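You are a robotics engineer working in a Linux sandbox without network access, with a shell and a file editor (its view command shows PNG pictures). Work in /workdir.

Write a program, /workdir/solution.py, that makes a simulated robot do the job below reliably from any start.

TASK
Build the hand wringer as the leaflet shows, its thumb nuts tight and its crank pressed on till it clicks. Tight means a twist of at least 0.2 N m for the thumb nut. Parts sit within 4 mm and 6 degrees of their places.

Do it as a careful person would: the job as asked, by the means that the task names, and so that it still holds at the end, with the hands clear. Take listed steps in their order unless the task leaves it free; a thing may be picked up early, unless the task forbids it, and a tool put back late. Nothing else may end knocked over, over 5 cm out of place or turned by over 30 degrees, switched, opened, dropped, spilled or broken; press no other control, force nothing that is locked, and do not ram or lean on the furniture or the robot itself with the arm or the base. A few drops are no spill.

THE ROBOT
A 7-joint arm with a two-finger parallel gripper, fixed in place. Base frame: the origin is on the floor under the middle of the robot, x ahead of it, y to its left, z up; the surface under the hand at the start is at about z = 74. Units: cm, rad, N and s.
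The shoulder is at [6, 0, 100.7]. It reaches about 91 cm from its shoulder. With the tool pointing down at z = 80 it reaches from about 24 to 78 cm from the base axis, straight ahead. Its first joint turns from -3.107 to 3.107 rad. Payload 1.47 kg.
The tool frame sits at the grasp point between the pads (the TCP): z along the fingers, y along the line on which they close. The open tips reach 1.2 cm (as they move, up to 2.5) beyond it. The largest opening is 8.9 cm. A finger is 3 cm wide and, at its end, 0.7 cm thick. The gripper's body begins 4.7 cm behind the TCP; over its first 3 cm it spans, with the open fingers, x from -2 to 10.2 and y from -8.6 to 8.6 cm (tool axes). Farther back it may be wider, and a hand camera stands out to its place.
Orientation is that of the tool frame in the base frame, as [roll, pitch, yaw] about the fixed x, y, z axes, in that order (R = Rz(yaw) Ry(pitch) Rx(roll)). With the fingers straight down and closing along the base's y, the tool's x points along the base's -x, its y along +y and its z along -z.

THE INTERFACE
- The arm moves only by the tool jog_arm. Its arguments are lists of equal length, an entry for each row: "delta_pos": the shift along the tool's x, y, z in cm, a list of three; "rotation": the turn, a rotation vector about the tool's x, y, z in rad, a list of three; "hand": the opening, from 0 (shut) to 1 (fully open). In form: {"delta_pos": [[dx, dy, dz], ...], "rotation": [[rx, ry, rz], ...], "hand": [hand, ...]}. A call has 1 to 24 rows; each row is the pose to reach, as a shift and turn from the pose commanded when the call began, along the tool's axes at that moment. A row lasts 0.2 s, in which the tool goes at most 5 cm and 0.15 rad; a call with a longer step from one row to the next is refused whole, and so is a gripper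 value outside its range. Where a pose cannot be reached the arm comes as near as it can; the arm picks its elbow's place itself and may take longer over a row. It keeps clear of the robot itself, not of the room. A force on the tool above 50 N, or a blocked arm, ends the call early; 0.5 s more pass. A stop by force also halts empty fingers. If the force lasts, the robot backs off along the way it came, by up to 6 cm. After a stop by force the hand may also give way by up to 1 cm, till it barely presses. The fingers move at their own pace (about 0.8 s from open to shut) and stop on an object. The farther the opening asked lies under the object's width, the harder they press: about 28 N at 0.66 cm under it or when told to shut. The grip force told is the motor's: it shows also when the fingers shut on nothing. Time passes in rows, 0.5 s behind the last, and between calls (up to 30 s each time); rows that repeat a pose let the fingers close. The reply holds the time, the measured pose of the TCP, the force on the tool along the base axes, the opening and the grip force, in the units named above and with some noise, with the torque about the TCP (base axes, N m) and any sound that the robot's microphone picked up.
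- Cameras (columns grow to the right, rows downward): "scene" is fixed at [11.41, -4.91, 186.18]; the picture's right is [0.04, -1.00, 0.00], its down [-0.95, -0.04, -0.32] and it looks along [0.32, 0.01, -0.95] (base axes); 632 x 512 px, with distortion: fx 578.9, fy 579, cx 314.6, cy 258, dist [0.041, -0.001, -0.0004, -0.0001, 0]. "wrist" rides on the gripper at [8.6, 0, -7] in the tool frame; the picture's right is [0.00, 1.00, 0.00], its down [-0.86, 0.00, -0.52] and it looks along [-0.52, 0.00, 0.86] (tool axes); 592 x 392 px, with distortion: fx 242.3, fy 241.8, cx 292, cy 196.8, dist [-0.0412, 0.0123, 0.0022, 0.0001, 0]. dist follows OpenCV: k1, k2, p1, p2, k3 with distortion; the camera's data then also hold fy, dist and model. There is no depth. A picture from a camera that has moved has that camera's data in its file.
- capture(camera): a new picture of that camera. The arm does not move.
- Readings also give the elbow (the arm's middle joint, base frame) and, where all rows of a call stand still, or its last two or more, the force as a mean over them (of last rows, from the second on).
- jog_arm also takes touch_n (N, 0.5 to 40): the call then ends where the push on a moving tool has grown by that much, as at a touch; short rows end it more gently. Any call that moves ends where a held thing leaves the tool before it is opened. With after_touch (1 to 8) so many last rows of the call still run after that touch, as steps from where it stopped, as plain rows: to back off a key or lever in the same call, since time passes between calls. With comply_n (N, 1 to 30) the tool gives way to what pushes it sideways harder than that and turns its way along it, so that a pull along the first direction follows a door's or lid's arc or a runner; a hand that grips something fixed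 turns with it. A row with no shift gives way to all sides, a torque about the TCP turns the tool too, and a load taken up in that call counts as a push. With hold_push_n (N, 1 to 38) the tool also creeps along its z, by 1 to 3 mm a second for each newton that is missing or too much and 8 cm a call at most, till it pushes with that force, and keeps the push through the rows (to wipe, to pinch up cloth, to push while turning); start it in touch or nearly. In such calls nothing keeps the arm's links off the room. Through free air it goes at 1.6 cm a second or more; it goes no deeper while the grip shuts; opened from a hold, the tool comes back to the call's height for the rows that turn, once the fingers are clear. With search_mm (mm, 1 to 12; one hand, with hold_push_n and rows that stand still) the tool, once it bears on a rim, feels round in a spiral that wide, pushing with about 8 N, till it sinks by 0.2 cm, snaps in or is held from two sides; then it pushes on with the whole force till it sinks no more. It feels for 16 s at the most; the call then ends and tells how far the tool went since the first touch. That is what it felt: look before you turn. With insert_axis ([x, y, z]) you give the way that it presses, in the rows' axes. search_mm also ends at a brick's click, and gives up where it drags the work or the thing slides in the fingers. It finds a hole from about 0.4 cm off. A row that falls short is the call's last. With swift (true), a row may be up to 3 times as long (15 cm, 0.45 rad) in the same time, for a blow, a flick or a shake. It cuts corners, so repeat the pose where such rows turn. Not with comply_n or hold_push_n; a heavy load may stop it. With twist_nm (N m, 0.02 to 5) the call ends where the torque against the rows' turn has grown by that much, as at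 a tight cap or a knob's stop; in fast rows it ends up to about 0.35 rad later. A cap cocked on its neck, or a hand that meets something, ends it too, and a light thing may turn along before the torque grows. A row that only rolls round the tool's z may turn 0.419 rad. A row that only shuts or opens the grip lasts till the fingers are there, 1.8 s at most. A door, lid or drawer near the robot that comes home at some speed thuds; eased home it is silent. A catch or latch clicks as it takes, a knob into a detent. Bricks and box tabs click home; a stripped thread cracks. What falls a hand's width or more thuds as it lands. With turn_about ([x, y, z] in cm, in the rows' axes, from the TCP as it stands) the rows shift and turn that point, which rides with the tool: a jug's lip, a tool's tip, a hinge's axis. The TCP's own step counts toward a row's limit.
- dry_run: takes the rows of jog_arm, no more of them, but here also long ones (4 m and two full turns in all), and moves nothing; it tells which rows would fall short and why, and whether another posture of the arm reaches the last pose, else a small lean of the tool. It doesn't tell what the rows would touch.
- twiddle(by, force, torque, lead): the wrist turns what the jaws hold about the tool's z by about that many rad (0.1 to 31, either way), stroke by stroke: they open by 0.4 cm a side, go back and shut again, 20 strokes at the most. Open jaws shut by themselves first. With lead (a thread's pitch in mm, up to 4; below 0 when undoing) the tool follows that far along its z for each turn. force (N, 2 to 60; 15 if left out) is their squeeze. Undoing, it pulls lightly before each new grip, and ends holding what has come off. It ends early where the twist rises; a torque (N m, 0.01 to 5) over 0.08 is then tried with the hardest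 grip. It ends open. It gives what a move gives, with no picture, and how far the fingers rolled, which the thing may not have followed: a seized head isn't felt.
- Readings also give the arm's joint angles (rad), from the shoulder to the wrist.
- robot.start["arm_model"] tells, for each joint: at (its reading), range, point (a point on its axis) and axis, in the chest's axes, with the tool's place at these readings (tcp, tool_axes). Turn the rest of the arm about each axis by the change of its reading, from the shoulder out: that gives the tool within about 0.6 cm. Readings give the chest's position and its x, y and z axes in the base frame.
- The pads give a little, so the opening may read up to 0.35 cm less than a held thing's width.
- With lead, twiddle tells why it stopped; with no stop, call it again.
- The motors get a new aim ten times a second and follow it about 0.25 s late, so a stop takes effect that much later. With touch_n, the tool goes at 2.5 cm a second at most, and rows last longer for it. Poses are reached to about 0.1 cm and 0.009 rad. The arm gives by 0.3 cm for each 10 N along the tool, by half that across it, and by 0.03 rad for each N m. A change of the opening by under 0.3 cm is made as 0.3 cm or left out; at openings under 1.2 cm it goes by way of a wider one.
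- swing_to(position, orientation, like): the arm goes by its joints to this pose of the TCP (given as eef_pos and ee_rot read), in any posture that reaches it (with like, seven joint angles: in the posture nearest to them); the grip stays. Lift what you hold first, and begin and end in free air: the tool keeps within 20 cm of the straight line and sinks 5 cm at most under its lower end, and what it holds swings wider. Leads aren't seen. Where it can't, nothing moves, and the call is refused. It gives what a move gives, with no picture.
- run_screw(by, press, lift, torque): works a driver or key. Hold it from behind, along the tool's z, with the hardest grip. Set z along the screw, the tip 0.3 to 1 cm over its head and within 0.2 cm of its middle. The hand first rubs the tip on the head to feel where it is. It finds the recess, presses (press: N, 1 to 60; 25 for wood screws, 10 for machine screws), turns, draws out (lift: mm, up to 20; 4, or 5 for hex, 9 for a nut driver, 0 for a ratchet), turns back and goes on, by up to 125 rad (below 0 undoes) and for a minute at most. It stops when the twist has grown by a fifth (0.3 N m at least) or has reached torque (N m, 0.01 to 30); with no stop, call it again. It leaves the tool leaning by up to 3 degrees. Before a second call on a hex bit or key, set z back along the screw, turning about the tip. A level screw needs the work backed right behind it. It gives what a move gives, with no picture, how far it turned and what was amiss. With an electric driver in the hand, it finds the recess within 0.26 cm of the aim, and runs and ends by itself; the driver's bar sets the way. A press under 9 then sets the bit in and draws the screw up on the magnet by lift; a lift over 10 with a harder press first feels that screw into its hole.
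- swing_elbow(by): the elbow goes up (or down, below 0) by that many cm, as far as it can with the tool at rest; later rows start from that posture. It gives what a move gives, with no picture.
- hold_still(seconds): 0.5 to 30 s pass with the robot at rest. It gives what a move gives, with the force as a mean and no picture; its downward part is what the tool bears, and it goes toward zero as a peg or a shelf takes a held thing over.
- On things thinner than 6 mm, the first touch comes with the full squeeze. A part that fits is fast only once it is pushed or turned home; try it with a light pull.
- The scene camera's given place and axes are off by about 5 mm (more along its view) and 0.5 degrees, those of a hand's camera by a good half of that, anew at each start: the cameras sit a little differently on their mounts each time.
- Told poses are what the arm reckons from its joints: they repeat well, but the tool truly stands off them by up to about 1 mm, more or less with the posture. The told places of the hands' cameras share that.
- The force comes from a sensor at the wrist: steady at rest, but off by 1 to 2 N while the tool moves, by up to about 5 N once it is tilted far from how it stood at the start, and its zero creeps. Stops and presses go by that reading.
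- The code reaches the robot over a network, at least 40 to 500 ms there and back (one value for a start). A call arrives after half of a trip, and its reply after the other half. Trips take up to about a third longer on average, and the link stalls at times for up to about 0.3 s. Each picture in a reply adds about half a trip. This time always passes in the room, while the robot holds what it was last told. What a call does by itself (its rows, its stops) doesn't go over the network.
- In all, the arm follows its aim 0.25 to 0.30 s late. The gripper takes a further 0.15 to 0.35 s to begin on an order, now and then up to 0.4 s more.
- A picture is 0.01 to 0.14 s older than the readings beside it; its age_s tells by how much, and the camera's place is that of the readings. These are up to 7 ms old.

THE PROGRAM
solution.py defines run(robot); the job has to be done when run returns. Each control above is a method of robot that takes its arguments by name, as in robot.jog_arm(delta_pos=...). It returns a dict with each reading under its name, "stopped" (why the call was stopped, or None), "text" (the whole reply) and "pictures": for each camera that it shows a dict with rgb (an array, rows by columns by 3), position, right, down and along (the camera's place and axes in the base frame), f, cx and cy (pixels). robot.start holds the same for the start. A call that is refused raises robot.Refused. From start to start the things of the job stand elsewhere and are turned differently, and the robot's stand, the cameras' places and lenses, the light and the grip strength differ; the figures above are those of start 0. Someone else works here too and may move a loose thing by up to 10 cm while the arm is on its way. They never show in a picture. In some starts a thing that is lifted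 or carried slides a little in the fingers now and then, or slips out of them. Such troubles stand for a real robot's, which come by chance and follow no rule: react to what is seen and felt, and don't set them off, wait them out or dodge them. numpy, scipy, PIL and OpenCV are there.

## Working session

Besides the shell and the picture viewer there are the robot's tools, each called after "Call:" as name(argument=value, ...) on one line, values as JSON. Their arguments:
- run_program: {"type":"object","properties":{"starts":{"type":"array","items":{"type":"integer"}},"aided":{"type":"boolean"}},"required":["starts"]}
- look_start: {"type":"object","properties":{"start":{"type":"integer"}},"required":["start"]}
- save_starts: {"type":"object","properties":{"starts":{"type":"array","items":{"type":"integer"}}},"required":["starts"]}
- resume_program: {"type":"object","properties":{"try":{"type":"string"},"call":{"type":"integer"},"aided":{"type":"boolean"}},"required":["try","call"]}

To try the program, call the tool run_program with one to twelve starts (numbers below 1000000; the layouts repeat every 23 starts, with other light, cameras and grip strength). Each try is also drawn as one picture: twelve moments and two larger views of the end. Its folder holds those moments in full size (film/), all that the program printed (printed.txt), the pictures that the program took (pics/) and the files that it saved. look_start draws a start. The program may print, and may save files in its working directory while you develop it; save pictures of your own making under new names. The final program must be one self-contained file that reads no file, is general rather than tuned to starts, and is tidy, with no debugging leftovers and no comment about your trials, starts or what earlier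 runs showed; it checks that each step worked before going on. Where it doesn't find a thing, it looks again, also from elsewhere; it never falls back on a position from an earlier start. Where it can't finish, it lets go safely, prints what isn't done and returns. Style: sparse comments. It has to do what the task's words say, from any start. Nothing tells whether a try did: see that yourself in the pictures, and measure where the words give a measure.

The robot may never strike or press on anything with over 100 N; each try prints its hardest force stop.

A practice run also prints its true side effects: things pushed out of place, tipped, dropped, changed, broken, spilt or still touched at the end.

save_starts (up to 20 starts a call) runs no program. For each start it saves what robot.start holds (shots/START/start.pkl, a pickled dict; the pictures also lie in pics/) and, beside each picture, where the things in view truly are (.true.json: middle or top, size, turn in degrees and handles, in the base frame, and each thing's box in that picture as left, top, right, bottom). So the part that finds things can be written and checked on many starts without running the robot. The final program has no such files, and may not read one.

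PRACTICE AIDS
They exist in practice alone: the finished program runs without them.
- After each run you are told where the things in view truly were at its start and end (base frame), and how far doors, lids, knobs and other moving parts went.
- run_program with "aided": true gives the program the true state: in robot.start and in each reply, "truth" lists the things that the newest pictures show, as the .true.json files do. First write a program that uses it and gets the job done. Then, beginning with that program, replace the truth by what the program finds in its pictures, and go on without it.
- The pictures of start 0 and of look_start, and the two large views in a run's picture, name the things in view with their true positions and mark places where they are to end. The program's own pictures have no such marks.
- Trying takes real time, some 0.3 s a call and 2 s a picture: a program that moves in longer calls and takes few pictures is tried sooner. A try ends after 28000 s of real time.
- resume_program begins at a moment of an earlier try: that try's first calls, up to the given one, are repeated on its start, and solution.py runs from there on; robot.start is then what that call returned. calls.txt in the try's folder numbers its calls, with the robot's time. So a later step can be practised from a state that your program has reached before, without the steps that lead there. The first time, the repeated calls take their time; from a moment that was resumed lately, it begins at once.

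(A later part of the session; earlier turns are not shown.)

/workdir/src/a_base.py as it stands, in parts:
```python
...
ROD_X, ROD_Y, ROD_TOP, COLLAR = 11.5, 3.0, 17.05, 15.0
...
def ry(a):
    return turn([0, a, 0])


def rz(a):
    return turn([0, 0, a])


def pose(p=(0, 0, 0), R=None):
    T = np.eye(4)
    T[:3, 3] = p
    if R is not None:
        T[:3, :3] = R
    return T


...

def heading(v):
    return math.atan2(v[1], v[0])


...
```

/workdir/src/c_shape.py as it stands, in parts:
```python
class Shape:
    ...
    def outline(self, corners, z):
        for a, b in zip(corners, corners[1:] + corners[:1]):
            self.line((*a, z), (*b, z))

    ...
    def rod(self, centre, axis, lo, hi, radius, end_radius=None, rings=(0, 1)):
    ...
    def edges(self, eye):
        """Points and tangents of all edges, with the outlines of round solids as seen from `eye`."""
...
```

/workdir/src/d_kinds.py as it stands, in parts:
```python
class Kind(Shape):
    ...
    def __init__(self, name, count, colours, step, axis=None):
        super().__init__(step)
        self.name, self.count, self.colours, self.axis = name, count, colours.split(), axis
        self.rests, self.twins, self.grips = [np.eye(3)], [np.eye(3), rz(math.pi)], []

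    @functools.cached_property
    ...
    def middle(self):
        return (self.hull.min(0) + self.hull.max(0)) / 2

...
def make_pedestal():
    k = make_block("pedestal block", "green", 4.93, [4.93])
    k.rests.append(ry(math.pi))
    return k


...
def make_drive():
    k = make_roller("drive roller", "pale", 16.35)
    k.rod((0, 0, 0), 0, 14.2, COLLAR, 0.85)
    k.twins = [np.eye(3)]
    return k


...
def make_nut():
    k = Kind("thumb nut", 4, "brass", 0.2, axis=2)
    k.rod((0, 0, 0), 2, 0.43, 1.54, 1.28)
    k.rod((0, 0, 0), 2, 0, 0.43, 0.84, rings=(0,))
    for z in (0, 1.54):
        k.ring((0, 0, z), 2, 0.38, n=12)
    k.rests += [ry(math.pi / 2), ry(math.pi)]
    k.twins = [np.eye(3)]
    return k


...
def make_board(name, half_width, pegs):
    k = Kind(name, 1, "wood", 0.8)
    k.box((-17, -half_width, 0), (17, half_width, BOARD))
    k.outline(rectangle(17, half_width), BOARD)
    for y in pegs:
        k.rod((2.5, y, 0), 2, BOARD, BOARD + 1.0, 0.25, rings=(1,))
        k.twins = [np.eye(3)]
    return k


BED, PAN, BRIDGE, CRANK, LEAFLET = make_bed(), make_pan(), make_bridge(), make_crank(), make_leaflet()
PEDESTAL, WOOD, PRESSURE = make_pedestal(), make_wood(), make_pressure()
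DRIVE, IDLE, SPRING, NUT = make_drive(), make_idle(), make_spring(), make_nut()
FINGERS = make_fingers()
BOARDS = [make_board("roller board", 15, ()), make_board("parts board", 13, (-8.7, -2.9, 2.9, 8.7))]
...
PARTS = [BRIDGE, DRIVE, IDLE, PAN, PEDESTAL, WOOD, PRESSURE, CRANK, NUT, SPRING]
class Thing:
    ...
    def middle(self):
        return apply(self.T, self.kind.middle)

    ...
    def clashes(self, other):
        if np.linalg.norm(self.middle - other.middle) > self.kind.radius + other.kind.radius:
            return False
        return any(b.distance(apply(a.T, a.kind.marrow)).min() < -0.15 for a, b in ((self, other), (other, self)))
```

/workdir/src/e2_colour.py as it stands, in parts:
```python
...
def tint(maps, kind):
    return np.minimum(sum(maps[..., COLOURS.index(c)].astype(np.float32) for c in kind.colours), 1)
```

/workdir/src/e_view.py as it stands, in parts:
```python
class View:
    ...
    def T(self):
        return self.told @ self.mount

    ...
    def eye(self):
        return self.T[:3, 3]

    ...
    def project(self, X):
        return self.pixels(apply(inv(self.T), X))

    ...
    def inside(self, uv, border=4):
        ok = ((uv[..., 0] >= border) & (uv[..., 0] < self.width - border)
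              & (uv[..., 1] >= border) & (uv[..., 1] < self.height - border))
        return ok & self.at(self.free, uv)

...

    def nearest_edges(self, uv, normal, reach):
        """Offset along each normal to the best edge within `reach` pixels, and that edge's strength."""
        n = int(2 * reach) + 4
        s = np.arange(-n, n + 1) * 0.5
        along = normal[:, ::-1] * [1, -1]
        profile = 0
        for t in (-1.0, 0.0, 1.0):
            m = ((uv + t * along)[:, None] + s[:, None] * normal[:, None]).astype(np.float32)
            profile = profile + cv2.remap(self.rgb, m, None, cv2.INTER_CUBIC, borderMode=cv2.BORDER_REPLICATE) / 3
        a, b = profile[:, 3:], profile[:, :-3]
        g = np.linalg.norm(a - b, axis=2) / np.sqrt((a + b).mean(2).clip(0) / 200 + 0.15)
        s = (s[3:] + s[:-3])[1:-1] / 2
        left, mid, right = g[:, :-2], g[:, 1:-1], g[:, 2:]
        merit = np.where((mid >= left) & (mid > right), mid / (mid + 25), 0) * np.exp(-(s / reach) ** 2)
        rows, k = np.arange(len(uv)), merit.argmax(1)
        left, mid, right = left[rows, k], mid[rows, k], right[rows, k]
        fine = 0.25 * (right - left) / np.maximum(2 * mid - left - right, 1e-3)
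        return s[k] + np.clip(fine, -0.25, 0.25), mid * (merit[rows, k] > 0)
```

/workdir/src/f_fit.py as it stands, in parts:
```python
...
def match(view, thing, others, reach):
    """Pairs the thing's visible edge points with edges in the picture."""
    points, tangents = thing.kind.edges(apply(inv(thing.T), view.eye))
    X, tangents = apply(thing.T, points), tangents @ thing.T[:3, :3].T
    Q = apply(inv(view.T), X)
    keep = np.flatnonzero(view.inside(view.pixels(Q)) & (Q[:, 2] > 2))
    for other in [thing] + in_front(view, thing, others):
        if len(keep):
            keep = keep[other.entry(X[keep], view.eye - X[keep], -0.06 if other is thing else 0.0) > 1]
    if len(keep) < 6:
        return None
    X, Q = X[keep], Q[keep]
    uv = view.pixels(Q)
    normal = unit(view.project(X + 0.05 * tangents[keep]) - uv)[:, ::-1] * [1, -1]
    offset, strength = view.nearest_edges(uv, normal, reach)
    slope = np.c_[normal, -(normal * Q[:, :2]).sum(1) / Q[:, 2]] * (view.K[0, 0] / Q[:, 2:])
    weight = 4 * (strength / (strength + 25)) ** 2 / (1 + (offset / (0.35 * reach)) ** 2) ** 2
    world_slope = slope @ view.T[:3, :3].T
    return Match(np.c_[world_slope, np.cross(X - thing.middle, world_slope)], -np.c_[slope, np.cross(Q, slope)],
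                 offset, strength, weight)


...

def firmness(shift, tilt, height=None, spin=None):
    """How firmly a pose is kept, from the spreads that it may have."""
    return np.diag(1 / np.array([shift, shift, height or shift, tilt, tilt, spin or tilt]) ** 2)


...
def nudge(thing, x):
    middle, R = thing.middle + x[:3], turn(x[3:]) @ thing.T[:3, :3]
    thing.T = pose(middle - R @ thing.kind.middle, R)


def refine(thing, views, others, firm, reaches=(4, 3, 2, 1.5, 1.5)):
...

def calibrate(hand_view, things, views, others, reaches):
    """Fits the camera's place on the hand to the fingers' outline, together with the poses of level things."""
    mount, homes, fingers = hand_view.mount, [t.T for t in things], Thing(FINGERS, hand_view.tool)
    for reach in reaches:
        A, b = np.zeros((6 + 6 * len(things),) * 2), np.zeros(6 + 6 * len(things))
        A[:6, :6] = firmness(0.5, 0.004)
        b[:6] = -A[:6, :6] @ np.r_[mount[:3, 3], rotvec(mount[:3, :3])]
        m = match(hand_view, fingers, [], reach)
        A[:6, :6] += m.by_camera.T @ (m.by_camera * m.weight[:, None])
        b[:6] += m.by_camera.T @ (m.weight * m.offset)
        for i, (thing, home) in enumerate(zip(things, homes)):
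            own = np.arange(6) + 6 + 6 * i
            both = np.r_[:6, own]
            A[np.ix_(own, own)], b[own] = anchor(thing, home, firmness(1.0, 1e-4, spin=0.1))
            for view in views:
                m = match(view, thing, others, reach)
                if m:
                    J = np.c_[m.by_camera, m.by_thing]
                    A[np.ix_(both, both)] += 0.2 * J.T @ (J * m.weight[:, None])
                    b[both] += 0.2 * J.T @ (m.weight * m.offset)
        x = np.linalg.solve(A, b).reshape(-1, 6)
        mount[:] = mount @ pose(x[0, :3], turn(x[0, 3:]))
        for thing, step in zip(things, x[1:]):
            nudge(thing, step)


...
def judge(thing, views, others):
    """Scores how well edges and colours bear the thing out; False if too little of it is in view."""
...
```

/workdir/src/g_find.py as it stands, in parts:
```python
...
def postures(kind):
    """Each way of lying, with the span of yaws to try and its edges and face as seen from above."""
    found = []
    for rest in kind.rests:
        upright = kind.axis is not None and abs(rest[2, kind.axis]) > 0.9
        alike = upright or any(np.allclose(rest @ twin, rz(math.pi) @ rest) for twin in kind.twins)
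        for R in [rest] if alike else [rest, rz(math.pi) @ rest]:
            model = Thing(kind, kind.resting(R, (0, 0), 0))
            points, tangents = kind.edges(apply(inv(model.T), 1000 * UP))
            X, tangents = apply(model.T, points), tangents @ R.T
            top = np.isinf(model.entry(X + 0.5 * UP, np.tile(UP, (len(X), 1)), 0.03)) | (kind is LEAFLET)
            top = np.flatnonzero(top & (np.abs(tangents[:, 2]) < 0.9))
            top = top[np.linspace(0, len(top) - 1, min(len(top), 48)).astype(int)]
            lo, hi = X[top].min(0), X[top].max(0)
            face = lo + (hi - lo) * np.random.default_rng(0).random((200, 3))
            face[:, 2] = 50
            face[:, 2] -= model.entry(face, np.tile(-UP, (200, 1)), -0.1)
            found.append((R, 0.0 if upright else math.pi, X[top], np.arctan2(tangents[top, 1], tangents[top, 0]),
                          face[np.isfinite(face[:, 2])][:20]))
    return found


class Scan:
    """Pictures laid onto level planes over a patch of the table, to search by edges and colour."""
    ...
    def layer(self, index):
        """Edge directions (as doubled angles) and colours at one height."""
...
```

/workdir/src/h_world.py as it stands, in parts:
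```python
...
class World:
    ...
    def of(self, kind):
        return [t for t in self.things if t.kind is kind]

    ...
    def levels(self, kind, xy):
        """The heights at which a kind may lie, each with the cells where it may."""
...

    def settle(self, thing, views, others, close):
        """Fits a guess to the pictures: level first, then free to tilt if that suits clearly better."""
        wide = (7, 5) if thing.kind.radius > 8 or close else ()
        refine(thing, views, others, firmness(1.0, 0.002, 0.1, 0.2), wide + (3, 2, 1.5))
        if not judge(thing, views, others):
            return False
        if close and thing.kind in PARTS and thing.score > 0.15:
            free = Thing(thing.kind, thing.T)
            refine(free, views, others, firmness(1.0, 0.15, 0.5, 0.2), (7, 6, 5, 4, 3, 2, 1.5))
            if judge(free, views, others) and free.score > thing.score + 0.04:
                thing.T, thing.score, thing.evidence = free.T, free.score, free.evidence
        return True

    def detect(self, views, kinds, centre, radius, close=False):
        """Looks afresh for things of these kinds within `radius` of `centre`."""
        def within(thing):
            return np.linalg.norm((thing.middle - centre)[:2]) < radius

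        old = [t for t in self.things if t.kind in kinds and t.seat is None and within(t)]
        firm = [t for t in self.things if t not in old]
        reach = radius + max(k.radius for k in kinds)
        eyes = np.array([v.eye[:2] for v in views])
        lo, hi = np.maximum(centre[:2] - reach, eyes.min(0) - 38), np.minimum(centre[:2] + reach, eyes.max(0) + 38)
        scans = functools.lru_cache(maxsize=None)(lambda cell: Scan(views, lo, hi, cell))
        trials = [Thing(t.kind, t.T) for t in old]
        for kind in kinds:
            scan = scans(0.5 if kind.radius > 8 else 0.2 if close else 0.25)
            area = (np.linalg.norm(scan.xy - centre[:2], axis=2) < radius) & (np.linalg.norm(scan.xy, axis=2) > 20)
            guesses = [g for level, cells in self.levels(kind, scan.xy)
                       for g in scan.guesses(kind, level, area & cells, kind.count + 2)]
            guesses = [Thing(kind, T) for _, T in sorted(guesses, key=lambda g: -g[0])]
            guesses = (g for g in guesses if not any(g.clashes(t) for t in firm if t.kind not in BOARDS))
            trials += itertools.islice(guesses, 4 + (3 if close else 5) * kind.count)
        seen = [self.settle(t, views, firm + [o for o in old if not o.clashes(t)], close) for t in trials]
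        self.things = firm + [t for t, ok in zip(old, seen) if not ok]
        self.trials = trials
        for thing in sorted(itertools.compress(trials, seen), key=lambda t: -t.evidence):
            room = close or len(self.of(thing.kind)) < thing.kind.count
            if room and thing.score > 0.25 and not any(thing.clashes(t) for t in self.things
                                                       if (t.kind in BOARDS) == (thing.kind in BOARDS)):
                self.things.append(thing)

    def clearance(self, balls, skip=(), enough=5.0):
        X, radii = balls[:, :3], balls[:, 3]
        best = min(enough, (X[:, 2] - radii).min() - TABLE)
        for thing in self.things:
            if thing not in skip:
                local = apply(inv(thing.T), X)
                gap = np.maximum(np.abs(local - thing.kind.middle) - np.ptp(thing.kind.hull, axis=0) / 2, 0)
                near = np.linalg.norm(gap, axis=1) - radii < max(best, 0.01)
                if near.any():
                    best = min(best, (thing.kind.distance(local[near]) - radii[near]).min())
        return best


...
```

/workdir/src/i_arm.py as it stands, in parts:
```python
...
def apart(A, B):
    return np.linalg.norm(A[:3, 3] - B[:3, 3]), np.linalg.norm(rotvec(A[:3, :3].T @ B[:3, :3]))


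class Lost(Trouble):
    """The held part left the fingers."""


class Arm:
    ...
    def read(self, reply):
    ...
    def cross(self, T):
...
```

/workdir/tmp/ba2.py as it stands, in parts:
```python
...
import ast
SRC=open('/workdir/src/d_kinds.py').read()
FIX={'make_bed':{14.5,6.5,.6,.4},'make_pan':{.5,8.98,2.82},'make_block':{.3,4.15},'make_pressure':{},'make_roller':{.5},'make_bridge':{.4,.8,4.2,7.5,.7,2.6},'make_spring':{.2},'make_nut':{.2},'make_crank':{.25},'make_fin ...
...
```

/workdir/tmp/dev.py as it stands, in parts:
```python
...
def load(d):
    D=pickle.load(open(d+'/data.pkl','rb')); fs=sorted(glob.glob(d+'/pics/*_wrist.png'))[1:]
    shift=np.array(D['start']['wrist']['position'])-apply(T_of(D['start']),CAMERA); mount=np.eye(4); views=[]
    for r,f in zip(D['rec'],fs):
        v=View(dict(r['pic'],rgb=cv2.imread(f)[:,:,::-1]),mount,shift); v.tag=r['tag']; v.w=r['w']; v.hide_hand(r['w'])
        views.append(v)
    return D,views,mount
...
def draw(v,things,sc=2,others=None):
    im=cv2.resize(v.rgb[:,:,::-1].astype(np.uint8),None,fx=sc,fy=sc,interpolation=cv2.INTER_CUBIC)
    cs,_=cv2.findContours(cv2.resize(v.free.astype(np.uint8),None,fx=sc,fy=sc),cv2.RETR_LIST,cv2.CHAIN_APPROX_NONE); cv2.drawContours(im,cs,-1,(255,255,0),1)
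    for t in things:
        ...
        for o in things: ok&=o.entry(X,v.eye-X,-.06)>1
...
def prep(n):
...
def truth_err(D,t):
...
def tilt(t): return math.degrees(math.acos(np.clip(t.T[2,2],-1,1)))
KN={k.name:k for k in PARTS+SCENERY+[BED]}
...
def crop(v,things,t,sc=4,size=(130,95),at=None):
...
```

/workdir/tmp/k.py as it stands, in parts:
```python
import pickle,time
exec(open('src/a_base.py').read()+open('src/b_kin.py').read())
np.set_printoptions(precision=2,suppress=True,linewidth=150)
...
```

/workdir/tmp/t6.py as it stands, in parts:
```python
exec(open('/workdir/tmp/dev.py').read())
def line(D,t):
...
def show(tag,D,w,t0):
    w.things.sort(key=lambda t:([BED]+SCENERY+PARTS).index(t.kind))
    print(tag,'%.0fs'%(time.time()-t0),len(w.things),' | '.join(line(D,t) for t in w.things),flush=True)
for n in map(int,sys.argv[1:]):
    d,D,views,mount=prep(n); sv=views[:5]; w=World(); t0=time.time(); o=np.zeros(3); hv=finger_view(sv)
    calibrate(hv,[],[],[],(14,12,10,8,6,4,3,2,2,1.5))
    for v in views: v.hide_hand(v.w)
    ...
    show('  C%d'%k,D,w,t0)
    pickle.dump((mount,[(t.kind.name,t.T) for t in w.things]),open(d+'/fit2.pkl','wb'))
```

```bash
cd /workdir && cat > tmp/ed.py <<'E'
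def sub(p,a,b,n=1):
    p='/workdir/'+p; s=open(p).read(); assert a in s,(p,a); open(p,'w').write(s.replace(a,b) if n==0 else s.replace(a,b,n))
def between(p,a,b,new):
    p='/workdir/'+p; s=open(p).read(); i=s.index(a); j=s.index(b,i+1) if b else len(s); open(p,'w').write(s[:i]+new+s[j:])
E
python3 - <<'E'
exec(open('/workdir/tmp/ed.py').read())
between('src/e_view.py','    def nearest_edges',None,'''    def crossings(self, uv, normal, reach):
        """Strength and exact offset of the edges met along each normal, at every half pixel within `reach`."""
        n = int(2 * reach) + 4
        s = np.arange(-n, n + 1) * 0.5
        along = normal[:, ::-1] * [1, -1]
        profile = 0
        for t in (-1.0, 0.0, 1.0):
            m = ((uv + t * along)[:, None] + s[:, None] * normal[:, None]).astype(np.float32)
            profile = profile + cv2.remap(self.rgb, m, None, cv2.INTER_CUBIC, borderMode=cv2.BORDER_REPLICATE) / 3
        a, b = profile[:, 3:], profile[:, :-3]
        g = np.linalg.norm(a - b, axis=2) / np.sqrt((a + b).mean(2).clip(0) / 200 + 0.15)
        left, mid, right = g[:, :-2], g[:, 1:-1], g[:, 2:]
        fine = np.clip(0.25 * (right - left) / np.maximum(2 * mid - left - right, 1e-3), -0.25, 0.25)
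        return mid * ((mid >= left) & (mid > right)), (s[3:] + s[:-3])[1:-1] / 2 + fine
''')
between('src/f_fit.py','    offset, strength = view.nearest_edges','def firmness','''    strengths, offsets = view.crossings(uv, normal, reach)
    best = np.arange(len(uv)), (strengths / (strengths + 25) * np.exp(-(offsets / reach) ** 2)).argmax(1)
    offset, strength = offsets[best], strengths[best]
    slope = np.c_[normal, -(normal * Q[:, :2]).sum(1) / Q[:, 2]] * (view.K[0, 0] / Q[:, 2:])
    weight = 4 * (strength / (strength + 25)) ** 2 / (1 + (offset / (0.35 * reach)) ** 2) ** 2
    world_slope = slope @ view.T[:3, :3].T
    return Match(np.c_[world_slope, np.cross(X - thing.middle, world_slope)], -np.c_[slope, np.cross(Q, slope)],
                 offset, strength, weight, strengths)


Match = collections.namedtuple("Match", "by_thing by_camera offset strength weight profile")


def lattice(*spans):
    """All small motions [shift, turn] on a grid; each span is (direction, half its range, steps)."""
    steps = np.meshgrid(*(np.linspace(-half, half, n) for _, half, n in spans))
    return np.stack(steps, -1).reshape(-1, len(spans)) @ np.array([d for d, _, _ in spans])


def votes(profile, shifts, blur):
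    """For each column of pixel shifts, how much edge the points then lie on."""
    support = ndimage.gaussian_filter1d(profile ** 2 / (profile ** 2 + 400), 2 * blur, axis=1, mode="constant")
    support[:, [0, -1]] = 0
    n = support.shape[1]
    return np.take_along_axis(support, (2 * shifts + n / 2).astype(np.int32).clip(0, n - 1), 1).sum(0)


def leap(thing, views, others, motions, reach, blur=1.0):
    """Moves the thing by that one of the motions which puts most of its edges on edges."""
    tally = np.zeros(len(motions))
    for view in views:
        m = match(view, thing, others, reach)
        if m:
            tally += votes(m.profile, m.by_thing.astype(np.float32) @ motions.T.astype(np.float32), blur)
    if tally.any():
        nudge(thing, motions[tally.argmax()])


''')
sub('src/f_fit.py','def calibrate(hand_view','''def place_camera(hand_view):
    """A first guess at the camera's place on the hand, from the fingers' outline."""
    for half, reach in ((0.9, 28), (0.2, 7)):
        m = match(hand_view, Thing(FINGERS, hand_view.tool), [], reach)
        motions = lattice(*((d, half, 21) for d in np.eye(6)[:3]))
        step = motions[votes(m.profile * 0.3, m.by_camera @ motions.T, 0.7 + half).argmax()]
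        hand_view.mount[:] = hand_view.mount @ pose(step[:3])


def calibrate(hand_view''')
between('src/h_world.py','    def settle(','    def detect(','''    def settle(self, thing, views, others, close):
        """Fits a guess to the pictures: level first, then free to tilt if that suits clearly better."""
        kind, (x, y, _, _, _, spin) = thing.kind, np.eye(6)
        upright = kind.axis is not None and abs(thing.T[2, kind.axis]) > 0.9
        half, n = (1.0, 15) if kind.radius > 8 else (0.45, 9)
        spans = [(x, half, n), (y, half, n)] + [(spin, min(0.25, half / kind.radius), n)] * (not upright)
        leap(thing, views, others, lattice(*spans), 14 if close or kind.radius > 8 else 6)
        refine(thing, views, others, firmness(1.0, 0.002, 0.05, 0.2), (2, 1.5, 1.5))
        if not judge(thing, views, others):
            return False
        if close and kind in PARTS and thing.score > 0.15 and not (kind is SPRING and upright):
            free = Thing(kind, thing.T)
            refine(free, views, others, firmness(1.0, 0.15, 0.5, 0.2), (7, 6, 5, 4, 3, 2, 1.5))
            if judge(free, views, others) and free.score > thing.score + 0.05:
                thing.T, thing.score, thing.evidence = free.T, free.score, free.evidence
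        return True

''')
sub('tmp/t6.py',"calibrate(hv,[],[],[],(14,12,10,8,6,4,3,2,2,1.5))","place_camera(hv); calibrate(hv,[],[],[],(3,2,1.5))")
sub('tmp/t6.py',"' | '.join(line(D,t) for t in w.things)","'|'.join(line(D,t) for t in w.things if t.score<.45 or len(line(D,t))>8 or t.kind is BED)")
open('/workdir/tmp/t6.py','a').write('''    ims=[]
    for t in w.of(SPRING):
        if truth_err(D,t)[0]>1 and t.score>.29:
            vs=[v for v in views if v.inside(v.project(t.middle),10)]; v=min(vs,key=lambda v:np.linalg.norm(v.eye-t.middle)); im=crop(v,[t],t,3,(90,70)); cv2.putText(im,'%d %.2f'%(n,t.score),(3,15),0,.5,(0,255,255)); cv2.imwrite('/workdir/tmp/fp_%d_%d.png'%(n,len(ims)),im); ims.append(im)
''')
E
cat > tmp/all6.sh <<'E'
cd /workdir; export OMP_NUM_THREADS=1 OPENBLAS_NUM_THREADS=1; rm -f tmp/fp_*; (python3 tmp/t6.py 92 93 94 95 96 97 99 > tmp/o1.txt 2>&1 & python3 tmp/t6.py 100 101 103 104 107 109 113 > tmp/o2.txt 2>&1; wait); cat tmp/o1.txt tmp/o2.txt
python3 - <<'F'
import cv2,glob,numpy as np
ims=[cv2.imread(f) for f in sorted(glob.glob('/workdir/tmp/fp_*'))][:20]
while len(ims)%5 or not ims: ims.append(np.zeros((210,270,3),np.uint8))
cv2.imwrite('/workdir/tmp/a.png',np.vstack([np.hstack(ims[i:i+5]) for i in range(0,len(ims),5)]))
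F
E
bash tmp/all6.sh
```

```text
92 [-0.05 -0.02  0.03] [ 0.09 -0.    0.05]
  S 13s 23 bed 0.57|rol 0.33|par 0.36|idl 0.41|spr 0.45 e0.4|spr 0.40
  C8 11s 29 bed 0.57|rol 0.33|par 0.36|idl 0.41|ped 0.64 e0.3|woo 0.26 e2.5|nut 0.71 e0.3 t4/0|spr 0.45 e0.4|spr 0.40|spr 0.29 e10.6 t80/?|spr 0.26 e14.7 t85/?|spr 0.27 e12.5 t84/?|spr 0.28 e8.5 t87/?|spr 0.26 e7.7 t90/?|spr 0.37
93 [-0.03 -0.01 -0.01] [ 0.05 -0.    0.01]
  S 14s 23 bed 0.70|pan 0.60 e0.3|pre 0.40 e0.5 t0/7
  C7 10s 24 bed 0.70|pan 0.60 e0.3|pre 0.69 t6/7|nut 0.68 t3/?|spr 0.26 e20.4 t90/?|spr 0.44
94 [ 0.  0. -0.] [ 0.1  -0.07  0.02]
  S 13s 23 bed 0.63|par 0.43|woo 0.74 t90/90|spr 0.55 t90/90
  C8 10s 23 bed 0.63|par 0.43|woo 0.70 t90/90|spr 0.60 t90/90
95 [ 0.   -0.01 -0.01] [ 0.05 -0.08 -0.  ]
  S 12s 23 bed 0.65|rol 0.45|nut 0.52 e0.3 t0/14
  C8 13s 31 bed 0.65|rol 0.45|ped 0.28 e5.9 t90/?|woo 0.33 e5.9 t98/?|nut 0.71 t3/?|nut 0.73 t16/14|nut 0.67 t4/?|spr 0.29 e25.6 t98/?|spr 0.28 e21.7 t90/?|spr 0.26 e23.4 t87/?|spr 0.31 e15.0 t81/?|spr 0.26 e20.3 t97/?|spr 0.28 e56.1 t86/?
96 [-0.   -0.02 -0.01] [ 0.03 -0.1   0.01]
  S 13s 23 bed 0.65|pre 0.48 e0.5 t0/7
  C8 11s 27 bed 0.65|ped 0.28 e3.7 t88/?|woo 0.31 e23.9 t98/?|pre 0.70 t6/7|nut 0.70 t3/?|nut 0.70 t2/0|spr 0.27 e2.1 t90/?|spr 0.25 e4.8 t90/?
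97 [-0.04 -0.01  0.  ] [ 0.09 -0.05 -0.03]
  S 14s 23 bed 0.60|par 0.42|woo 0.41 e0.5 t0/10
  C9 15s 25 bed 0.60|par 0.42|woo 0.54 t8/10|nut 0.67 t4/?|nut 0.67 t2/0|spr 0.28 e12.6 t86/?|spr 0.25 e7.5
99 [ 0.01 -0.    0.  ] [ 0.06 -0.08 -0.01]
  S 14s 23 bed 0.55|lea 0.31|par 0.43|idl 0.41|pre 0.40 e0.5 t0/7|nut 0.27 t180/?|spr 0.44|spr 0.41|spr 0.39
  C8 13s 23 bed 0.55|lea 0.31|par 0.43|idl 0.41|pre 0.59 t7/7|nut 0.35 t90/?|spr 0.45
100 [-0.05 -0.01 -0.02] [ 0.06  0.01 -0.01]
  S 13s 23 bed 0.70|nut 0.38 e0.5 t90/90|nut 0.37 t180/?|spr 0.60 t90/90
  C8 11s 25 bed 0.70|nut 0.37 t180/?|nut 0.69 t3/?|nut 0.46 t90/90|nut 0.32 t90/?|spr 0.49 t90/90|spr 0.26 e50.7 t90/?
101 [-0.02 -0.01  0.01] [ 0.05 -0.06 -0.03]
  S 13s 23 bed 0.60|idl 0.40|woo 0.49 e0.5 t0/7|spr 0.42 e0.7 t90/0|spr 0.39|spr 0.43 e0.5 t90/0
  C8 13s 29 bed 0.60|idl 0.40|woo 0.63 t6/7|spr 0.28 e14.3 t90/?|spr 0.25 e16.5 t90/?|spr 0.30 e4.2 t82/?|spr 0.27 e5.5 t86/?|spr 0.28 e1.2|spr 0.39|spr 0.27 e63.9 t87/?
103 [ 0.   -0.01  0.  ] [ 0.08 -0.07  0.  ]
  S 13s 22 bed 0.43
  C9 12s 23 bed 0.43
104 [-0.04 -0.01  0.02] [ 0.12 -0.02 -0.03]
  S 13s 22 bed 0.57|lea 0.34|rol 0.28|par 0.43|idl 0.40|woo 0.38 e0.7 t0/9|spr 0.56 t90/90|spr 0.31
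  C9 12s 29 bed 0.57|lea 0.34|rol 0.28|par 0.43|idl 0.40|woo 0.62 t8/9|nut 0.60 t2/?|nut 0.38|nut 0.76 e0.7 t17/0|spr 0.25 e15.7 t89/?|spr 0.29 e5.9 t90/?|spr 0.27 e4.4 t90/?|spr 0.29 e8.4 t93/?|spr 0.58 e0.3 t91/90|spr 0.28 e1.8 t0/90|spr 0.33 e2.0
107 [-0.01 -0.    0.  ] [ 0.07 -0.04  0.02]
  S 12s 23 bed 0.61|dri 0.53 e3.4|idl 0.42|spr 0.44|spr 0.35 e0.3
  C9 14s 25 bed 0.61|dri 0.53 e3.4|idl 0.42|nut 0.65 t3/?|spr 0.26 e22.8 t80/?|spr 0.25 e24.0 t83/?|spr 0.45|spr 0.40
109 [ 0.02  0.02 -0.01] [ 0.11 -0.1  -0.02]
  S 14s 23 bed 0.55|rol 0.40|par 0.43|idl 0.44|spr 0.42|spr 0.39|spr 0.31 e22.9 t90/?|spr 0.29 e13.0 t90/?
  C8 14s 25 bed 0.55|rol 0.40|par 0.43|idl 0.44|nut 0.69 t6/?|nut 0.45|spr 0.31 e22.9 t90/?|spr 0.29 e13.0 t90/?|spr 0.38 t90/90
113 [-0.    0.01 -0.01] [ 0.09 -0.08 -0.02]
  S 15s 23 bed 0.69|lea 0.38|nut 0.27 t90/?
  C8 14s 24 bed 0.69|lea 0.38|nut 0.27 t90/?|nut 0.73 t3/?|spr 0.26 e10.9 t90/?
```

View /workdir/tmp/a.png

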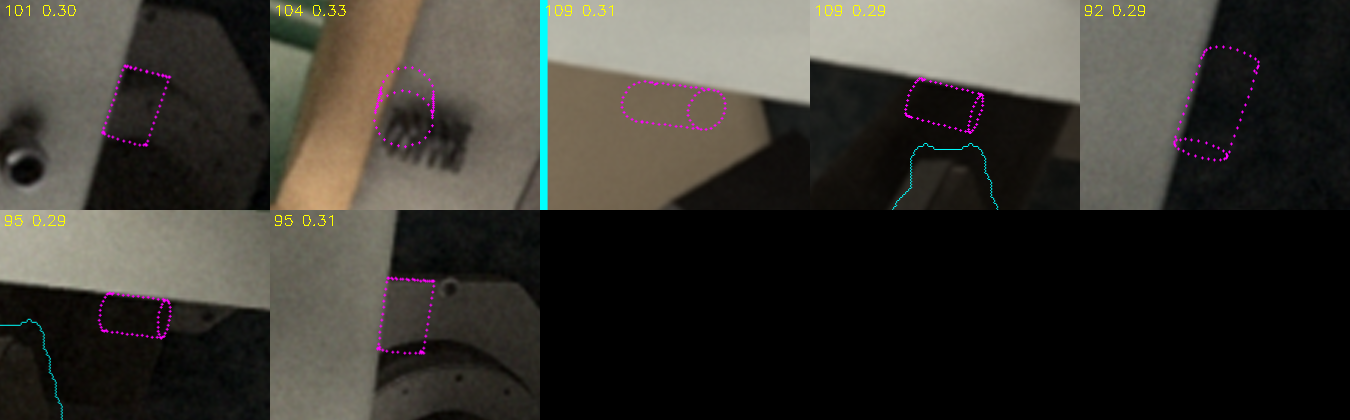

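```bash
cd /workdir && python3 - <<'E'
exec(open('/workdir/tmp/ed.py').read())
sub('src/g_find.py','''        found = []
        paint = functools''','''        found = []
        if kind is SPRING:
            dark = tint(self.layer(0)[1], kind).reshape(allowed.shape) > 0.4
            allowed = allowed & ~ndimage.grey_opening(dark, int(3.5 / self.cell))
        paint = functools''')
sub('src/d_kinds.py',"[np.eye(3), rz(math.pi)], []","[np.eye(3), rz(math.pi)], []\n        self.lookalike = None")
sub('src/d_kinds.py',"    k.rests.append(ry(math.pi))\n","    k.rests.append(ry(math.pi))\n    k.lookalike = pose((0, 0, 4.93), ry(math.pi))\n")
sub('src/d_kinds.py',"    k.rod((0, 0, 0), 0, 14.2, COLLAR, 0.85)\n    k.twins = [np.eye(3)]","    k.rod((0, 0, 0), 0, 14.2, COLLAR, 0.85)\n    k.twins, k.lookalike = [np.eye(3)], pose(R=rz(math.pi))")
sub('src/d_kinds.py',"    k.rests += [ry(math.pi / 2), ry(math.pi)]\n    k.twins = [np.eye(3)]","    k.rests += [ry(math.pi / 2), ry(math.pi)]\n    k.twins, k.lookalike = [np.eye(3)], pose((0, 0, 1.54), ry(math.pi))")
sub('src/d_kinds.py',"BOARD + 1.0, 0.25, rings=(1,))\n        k.twins = [np.eye(3)]","BOARD + 1.0, 0.25, rings=(1,))\n        k.twins, k.lookalike = [np.eye(3)], pose(R=rz(math.pi))")
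between('src/h_world.py','    def settle(','    def clearance(','''    def settle(self, thing, views, others, close):
        """Fits a guess to the pictures: level first, then free to tilt if that suits clearly better."""
        kind, (x, y, _, _, _, spin) = thing.kind, np.eye(6)
        upright = kind.axis is not None and abs(thing.T[2, kind.axis]) > 0.9
        for half, n in [(1.6, 13), (0.5, 9)] if kind.radius > 8 else [(0.45, 9)]:
            spans = [(x, half, n), (y, half, n)] + [(spin, min(0.25, half / kind.radius), n)] * (not upright)
            leap(thing, views, others, lattice(*spans), 5 + 8 * half + 6 * close, 0.5 + half)
        refine(thing, views, others, firmness(1.0, 0.002, 0.05, 0.2), (2, 1.5, 1.5))
        if not judge(thing, views, others):
            return False
        if close and kind in PARTS and thing.score > 0.15 and not (kind is SPRING and upright):
            free = Thing(kind, thing.T)
            refine(free, views, others, firmness(1.0, 0.3, 0.5, 0.2), (7, 6, 5, 4, 3, 3, 2, 2, 1.5))
            tilted = apart(free.T, thing.T)[1] > 0.15 / min(kind.radius, 4)
            if tilted and judge(free, views, others) and free.score > thing.score + 0.05:
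                thing.T, thing.score, thing.evidence = free.T, free.score, free.evidence
        return True

    def guess(self, views, kinds, centre, radius, close, firm):
        reach = radius + max(k.radius for k in kinds)
        eyes = np.array([v.eye[:2] for v in views])
        lo, hi = np.maximum(centre[:2] - reach, eyes.min(0) - 38), np.minimum(centre[:2] + reach, eyes.max(0) + 38)
        scans = functools.lru_cache(maxsize=None)(lambda cell: Scan(views, lo, hi, cell))
        for kind in kinds:
            scan = scans(0.5 if kind.radius > 8 else 0.2 if close else 0.25)
            area = (np.linalg.norm(scan.xy - centre[:2], axis=2) < radius) & (np.linalg.norm(scan.xy, axis=2) > 20)
            guesses = [g for level, cells in self.levels(kind, scan.xy)
                       for g in scan.guesses(kind, level, area & cells, kind.count + 2)]
            guesses = (Thing(kind, T) for _, T in sorted(guesses, key=lambda g: -g[0]))
            guesses = (g for g in guesses if not any(g.clashes(t) for t in firm if t.kind not in BOARDS))
            yield from itertools.islice(guesses, 4 + (3 if close else 5) * kind.count)

    def detect(self, views, kinds, centre, radius, close=False):
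        """Looks afresh for things of these kinds within `radius` of `centre`."""
        def fit(thing):
            return self.settle(thing, views, firm + [o for o in old if not o.clashes(thing)], close)

        old = [t for t in self.things if t.kind in kinds and t.seat is None
               and np.linalg.norm((t.middle - centre)[:2]) < radius]
        firm = [t for t in self.things if t not in old]
        again = [Thing(t.kind, t.T) for t in old]
        in_view = [fit(t) for t in again]
        found = list(itertools.compress(again, in_view))
        found += filter(fit, list(self.guess(views, kinds, centre, radius, close, firm)))
        found += filter(fit, [Thing(t.kind, t.T @ t.kind.lookalike) for t in found
                              if t.score > 0.25 and t.kind.lookalike is not None])
        self.things = firm + [t for t, seen in zip(old, in_view) if not seen]
        for thing in sorted(found, key=lambda t: -t.evidence * (1.1 if t.T[2, 2] > 0.9 else 1)):
            spare = len(self.of(thing.kind)) >= thing.kind.count
            if thing.score > (0.25 if not spare else 0.36 if close else 1) and not any(
                    thing.clashes(t) for t in self.things if (t.kind in BOARDS) == (thing.kind in BOARDS)):
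                self.things.append(thing)

''')
s=open('/workdir/src/i_arm.py').read(); i=s.index('def between'); j=s.index('class Lost')
open('/workdir/src/i_arm.py','w').write(s[:i]+s[j:])
sub('src/a_base.py','def heading(',s[i:j]+'def heading(')
E
bash tmp/all6.sh
```

```text
92 [-0.05 -0.02  0.03] [ 0.09 -0.    0.06]
  S 15s 23 bed 0.57|rol 0.34|par 0.36|idl 0.42|spr 0.45 e0.4|spr 0.40
  C8 13s 23 bed 0.57|rol 0.34|par 0.36|idl 0.42|ped 0.62 e0.3|spr 0.45 e0.4|spr 0.40|spr 0.37
93 [-0.03 -0.   -0.01] [ 0.05 -0.01  0.01]
  S 17s 23 bed 0.68|pan 0.59 e0.3|pre 0.40 e0.5 t0/7
  C7 14s 23 bed 0.68|pan 0.59 e0.3|pre 0.69 t6/7|nut 0.68 t3/?|nut 0.57 t5/0|spr 0.45
94 [ 0.  0. -0.] [ 0.1  -0.07  0.02]
  S 17s 23 bed 0.63|woo 0.74 t90/90|spr 0.55 t90/90
  C8 14s 23 bed 0.63|woo 0.67 t90/90|spr 0.60 t90/90
95 [ 0.   -0.01 -0.01] [ 0.05 -0.08 -0.  ]
  S 16s 23 bed 0.65|rol 0.42|nut 0.52 e0.3 t0/14
  C8 19s 23 bed 0.65|rol 0.42|nut 0.68 t3/?|nut 0.73 t17/14
96 [-0.   -0.02 -0.01] [ 0.03 -0.1   0.01]
  S 17s 23 bed 0.64|pre 0.48 e0.5 t0/7
  C8 15s 24 bed 0.64|ped 0.41 e3.7 t92/?|pre 0.70 t6/7
97 [-0.04 -0.01  0.  ] [ 0.09 -0.05 -0.03]
  S 16s 23 bed 0.61|par 0.44|woo 0.41 e0.5 t0/10
  C9 18s 23 bed 0.61|par 0.44|woo 0.64 t9/10
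99 [ 0. -0.  0.] [ 0.06 -0.08 -0.01]
  S 16s 23 bed 0.58|lea 0.40|idl 0.41|pre 0.40 e0.5 t0/7|nut 0.30 t90/?|spr 0.45|spr 0.41|spr 0.39
  C8 15s 23 bed 0.58|lea 0.40|idl 0.41|pre 0.59 t7/7|nut 0.35 t90/?|spr 0.44
100 [-0.05 -0.01 -0.02] [ 0.06  0.01 -0.01]
  S 15s 23 bed 0.71|nut 0.52 t90/90|nut 0.36 t180/?|spr 0.60 t90/90
  C8 13s 23 bed 0.71|nut 0.36 t180/?|nut 0.49 t90/90|spr 0.48 t90/90
101 [-0.02 -0.01  0.01] [ 0.05 -0.06 -0.02]
  S 17s 23 bed 0.61|idl 0.40|woo 0.48 e0.5 t0/7|spr 0.39|spr 0.41 e0.3
  C8 17s 23 bed 0.61|idl 0.40|woo 0.63 t6/7|spr 0.39
103 [-0.   -0.01 -0.  ] [ 0.08 -0.07  0.  ]
  S 16s 22 bed 0.67
  C9 17s 23 bed 0.67|cra 0.45
104 [-0.04 -0.    0.02] [ 0.13 -0.03 -0.02]
  S 17s 22 bed 0.57|lea 0.33|rol 0.31|idl 0.40|woo 0.38 e0.7 t0/9|spr 0.56 t90/90|spr 0.31
  C9 18s 23 bed 0.57|lea 0.33|rol 0.31|idl 0.40|woo 0.62 t8/9|nut 0.42 t7/?|nut 0.76 e0.7 t18/0|spr 0.60 t90/90
107 [-0.01 -0.    0.  ] [ 0.07 -0.05  0.02]
  S 16s 23 bed 0.60|idl 0.42|spr 0.44|spr 0.34 e0.3
  C9 19s 23 bed 0.60|idl 0.42|spr 0.40
109 [ 0.02  0.02 -0.01] [ 0.11 -0.09 -0.02]
  S 16s 23 bed 0.55|lea 0.44|rol 0.40|par 0.44|idl 0.44|spr 0.42|spr 0.38|spr 0.31 e22.9 t90/?|spr 0.29 e13.0 t90/?
  C8 16s 25 bed 0.55|lea 0.44|rol 0.40|par 0.44|idl 0.44|cra 0.43|nut 0.68 t6/?|nut 0.45|spr 0.31 e22.9 t90/?|spr 0.29 e13.0 t90/?|spr 0.38 t90/90
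113 [-0.    0.01 -0.01] [ 0.09 -0.08 -0.02]
  S 17s 23 bed 0.69|lea 0.38|nut 0.27 t90/?
  C8 17s 23 bed 0.69|lea 0.38|nut 0.27 t90/?|nut 0.70 t2/?
```

```bash
cd /workdir && cat > tmp/t11.py <<'E'
exec(open('/workdir/tmp/dev.py').read())
ims=[]
def get(n):
    d,D,views,mount=prep(n); m,th=pickle.load(open(d+'/fit2.pkl','rb')); mount[:]=m
    return D,views,[Thing(KN[a],T) for a,T in th]
def near(views,t,things,k=0,tag=''):
    vs=sorted([v for v in views if v.inside(v.project(t.middle),10)],key=lambda v:np.linalg.norm(v.eye-t.middle)); im=crop(vs[min(k,len(vs)-1)],things,t,3,(110,80)); cv2.putText(im,tag+' %.1f'%t.middle[2],(3,15),0,.5,(0,255,255)); ims.append(im)
for n,kind,f in ((96,PEDESTAL,lambda t:tilt(t)>50),(99,NUT,lambda t:tilt(t)>50),(100,NUT,lambda t:tilt(t)>150),(104,NUT,lambda t:tilt(t)>4),(109,NUT,lambda t:tilt(t)>4),(113,NUT,lambda t:tilt(t)>50),(93,NUT,lambda t:tilt(t)>4)):
    D,views,things=get(n)
    for t in things:
        if t.kind is kind and f(t): near(views,t,things,0,str(n)); near(views,t,things,1,str(n))
while len(ims)%4: ims.append(ims[0]*0)
A=np.vstack([np.hstack(ims[i:i+4]) for i in range(0,len(ims),4)])
cv2.imwrite('/workdir/tmp/a.png',A)
D,views,things=get(109); a=[draw(v,things,1) for v in views[:5]]
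D,views,things=get(104); a+=[draw(v,things,1) for v in views[:5]]
cv2.imwrite('/workdir/tmp/b.png',np.vstack([np.hstack([a[i] for i in r]) for r in ((0,1,2),(3,4,5),(6,7,8))]))
E
python3 tmp/t11.py
```

```text
(no output)
```

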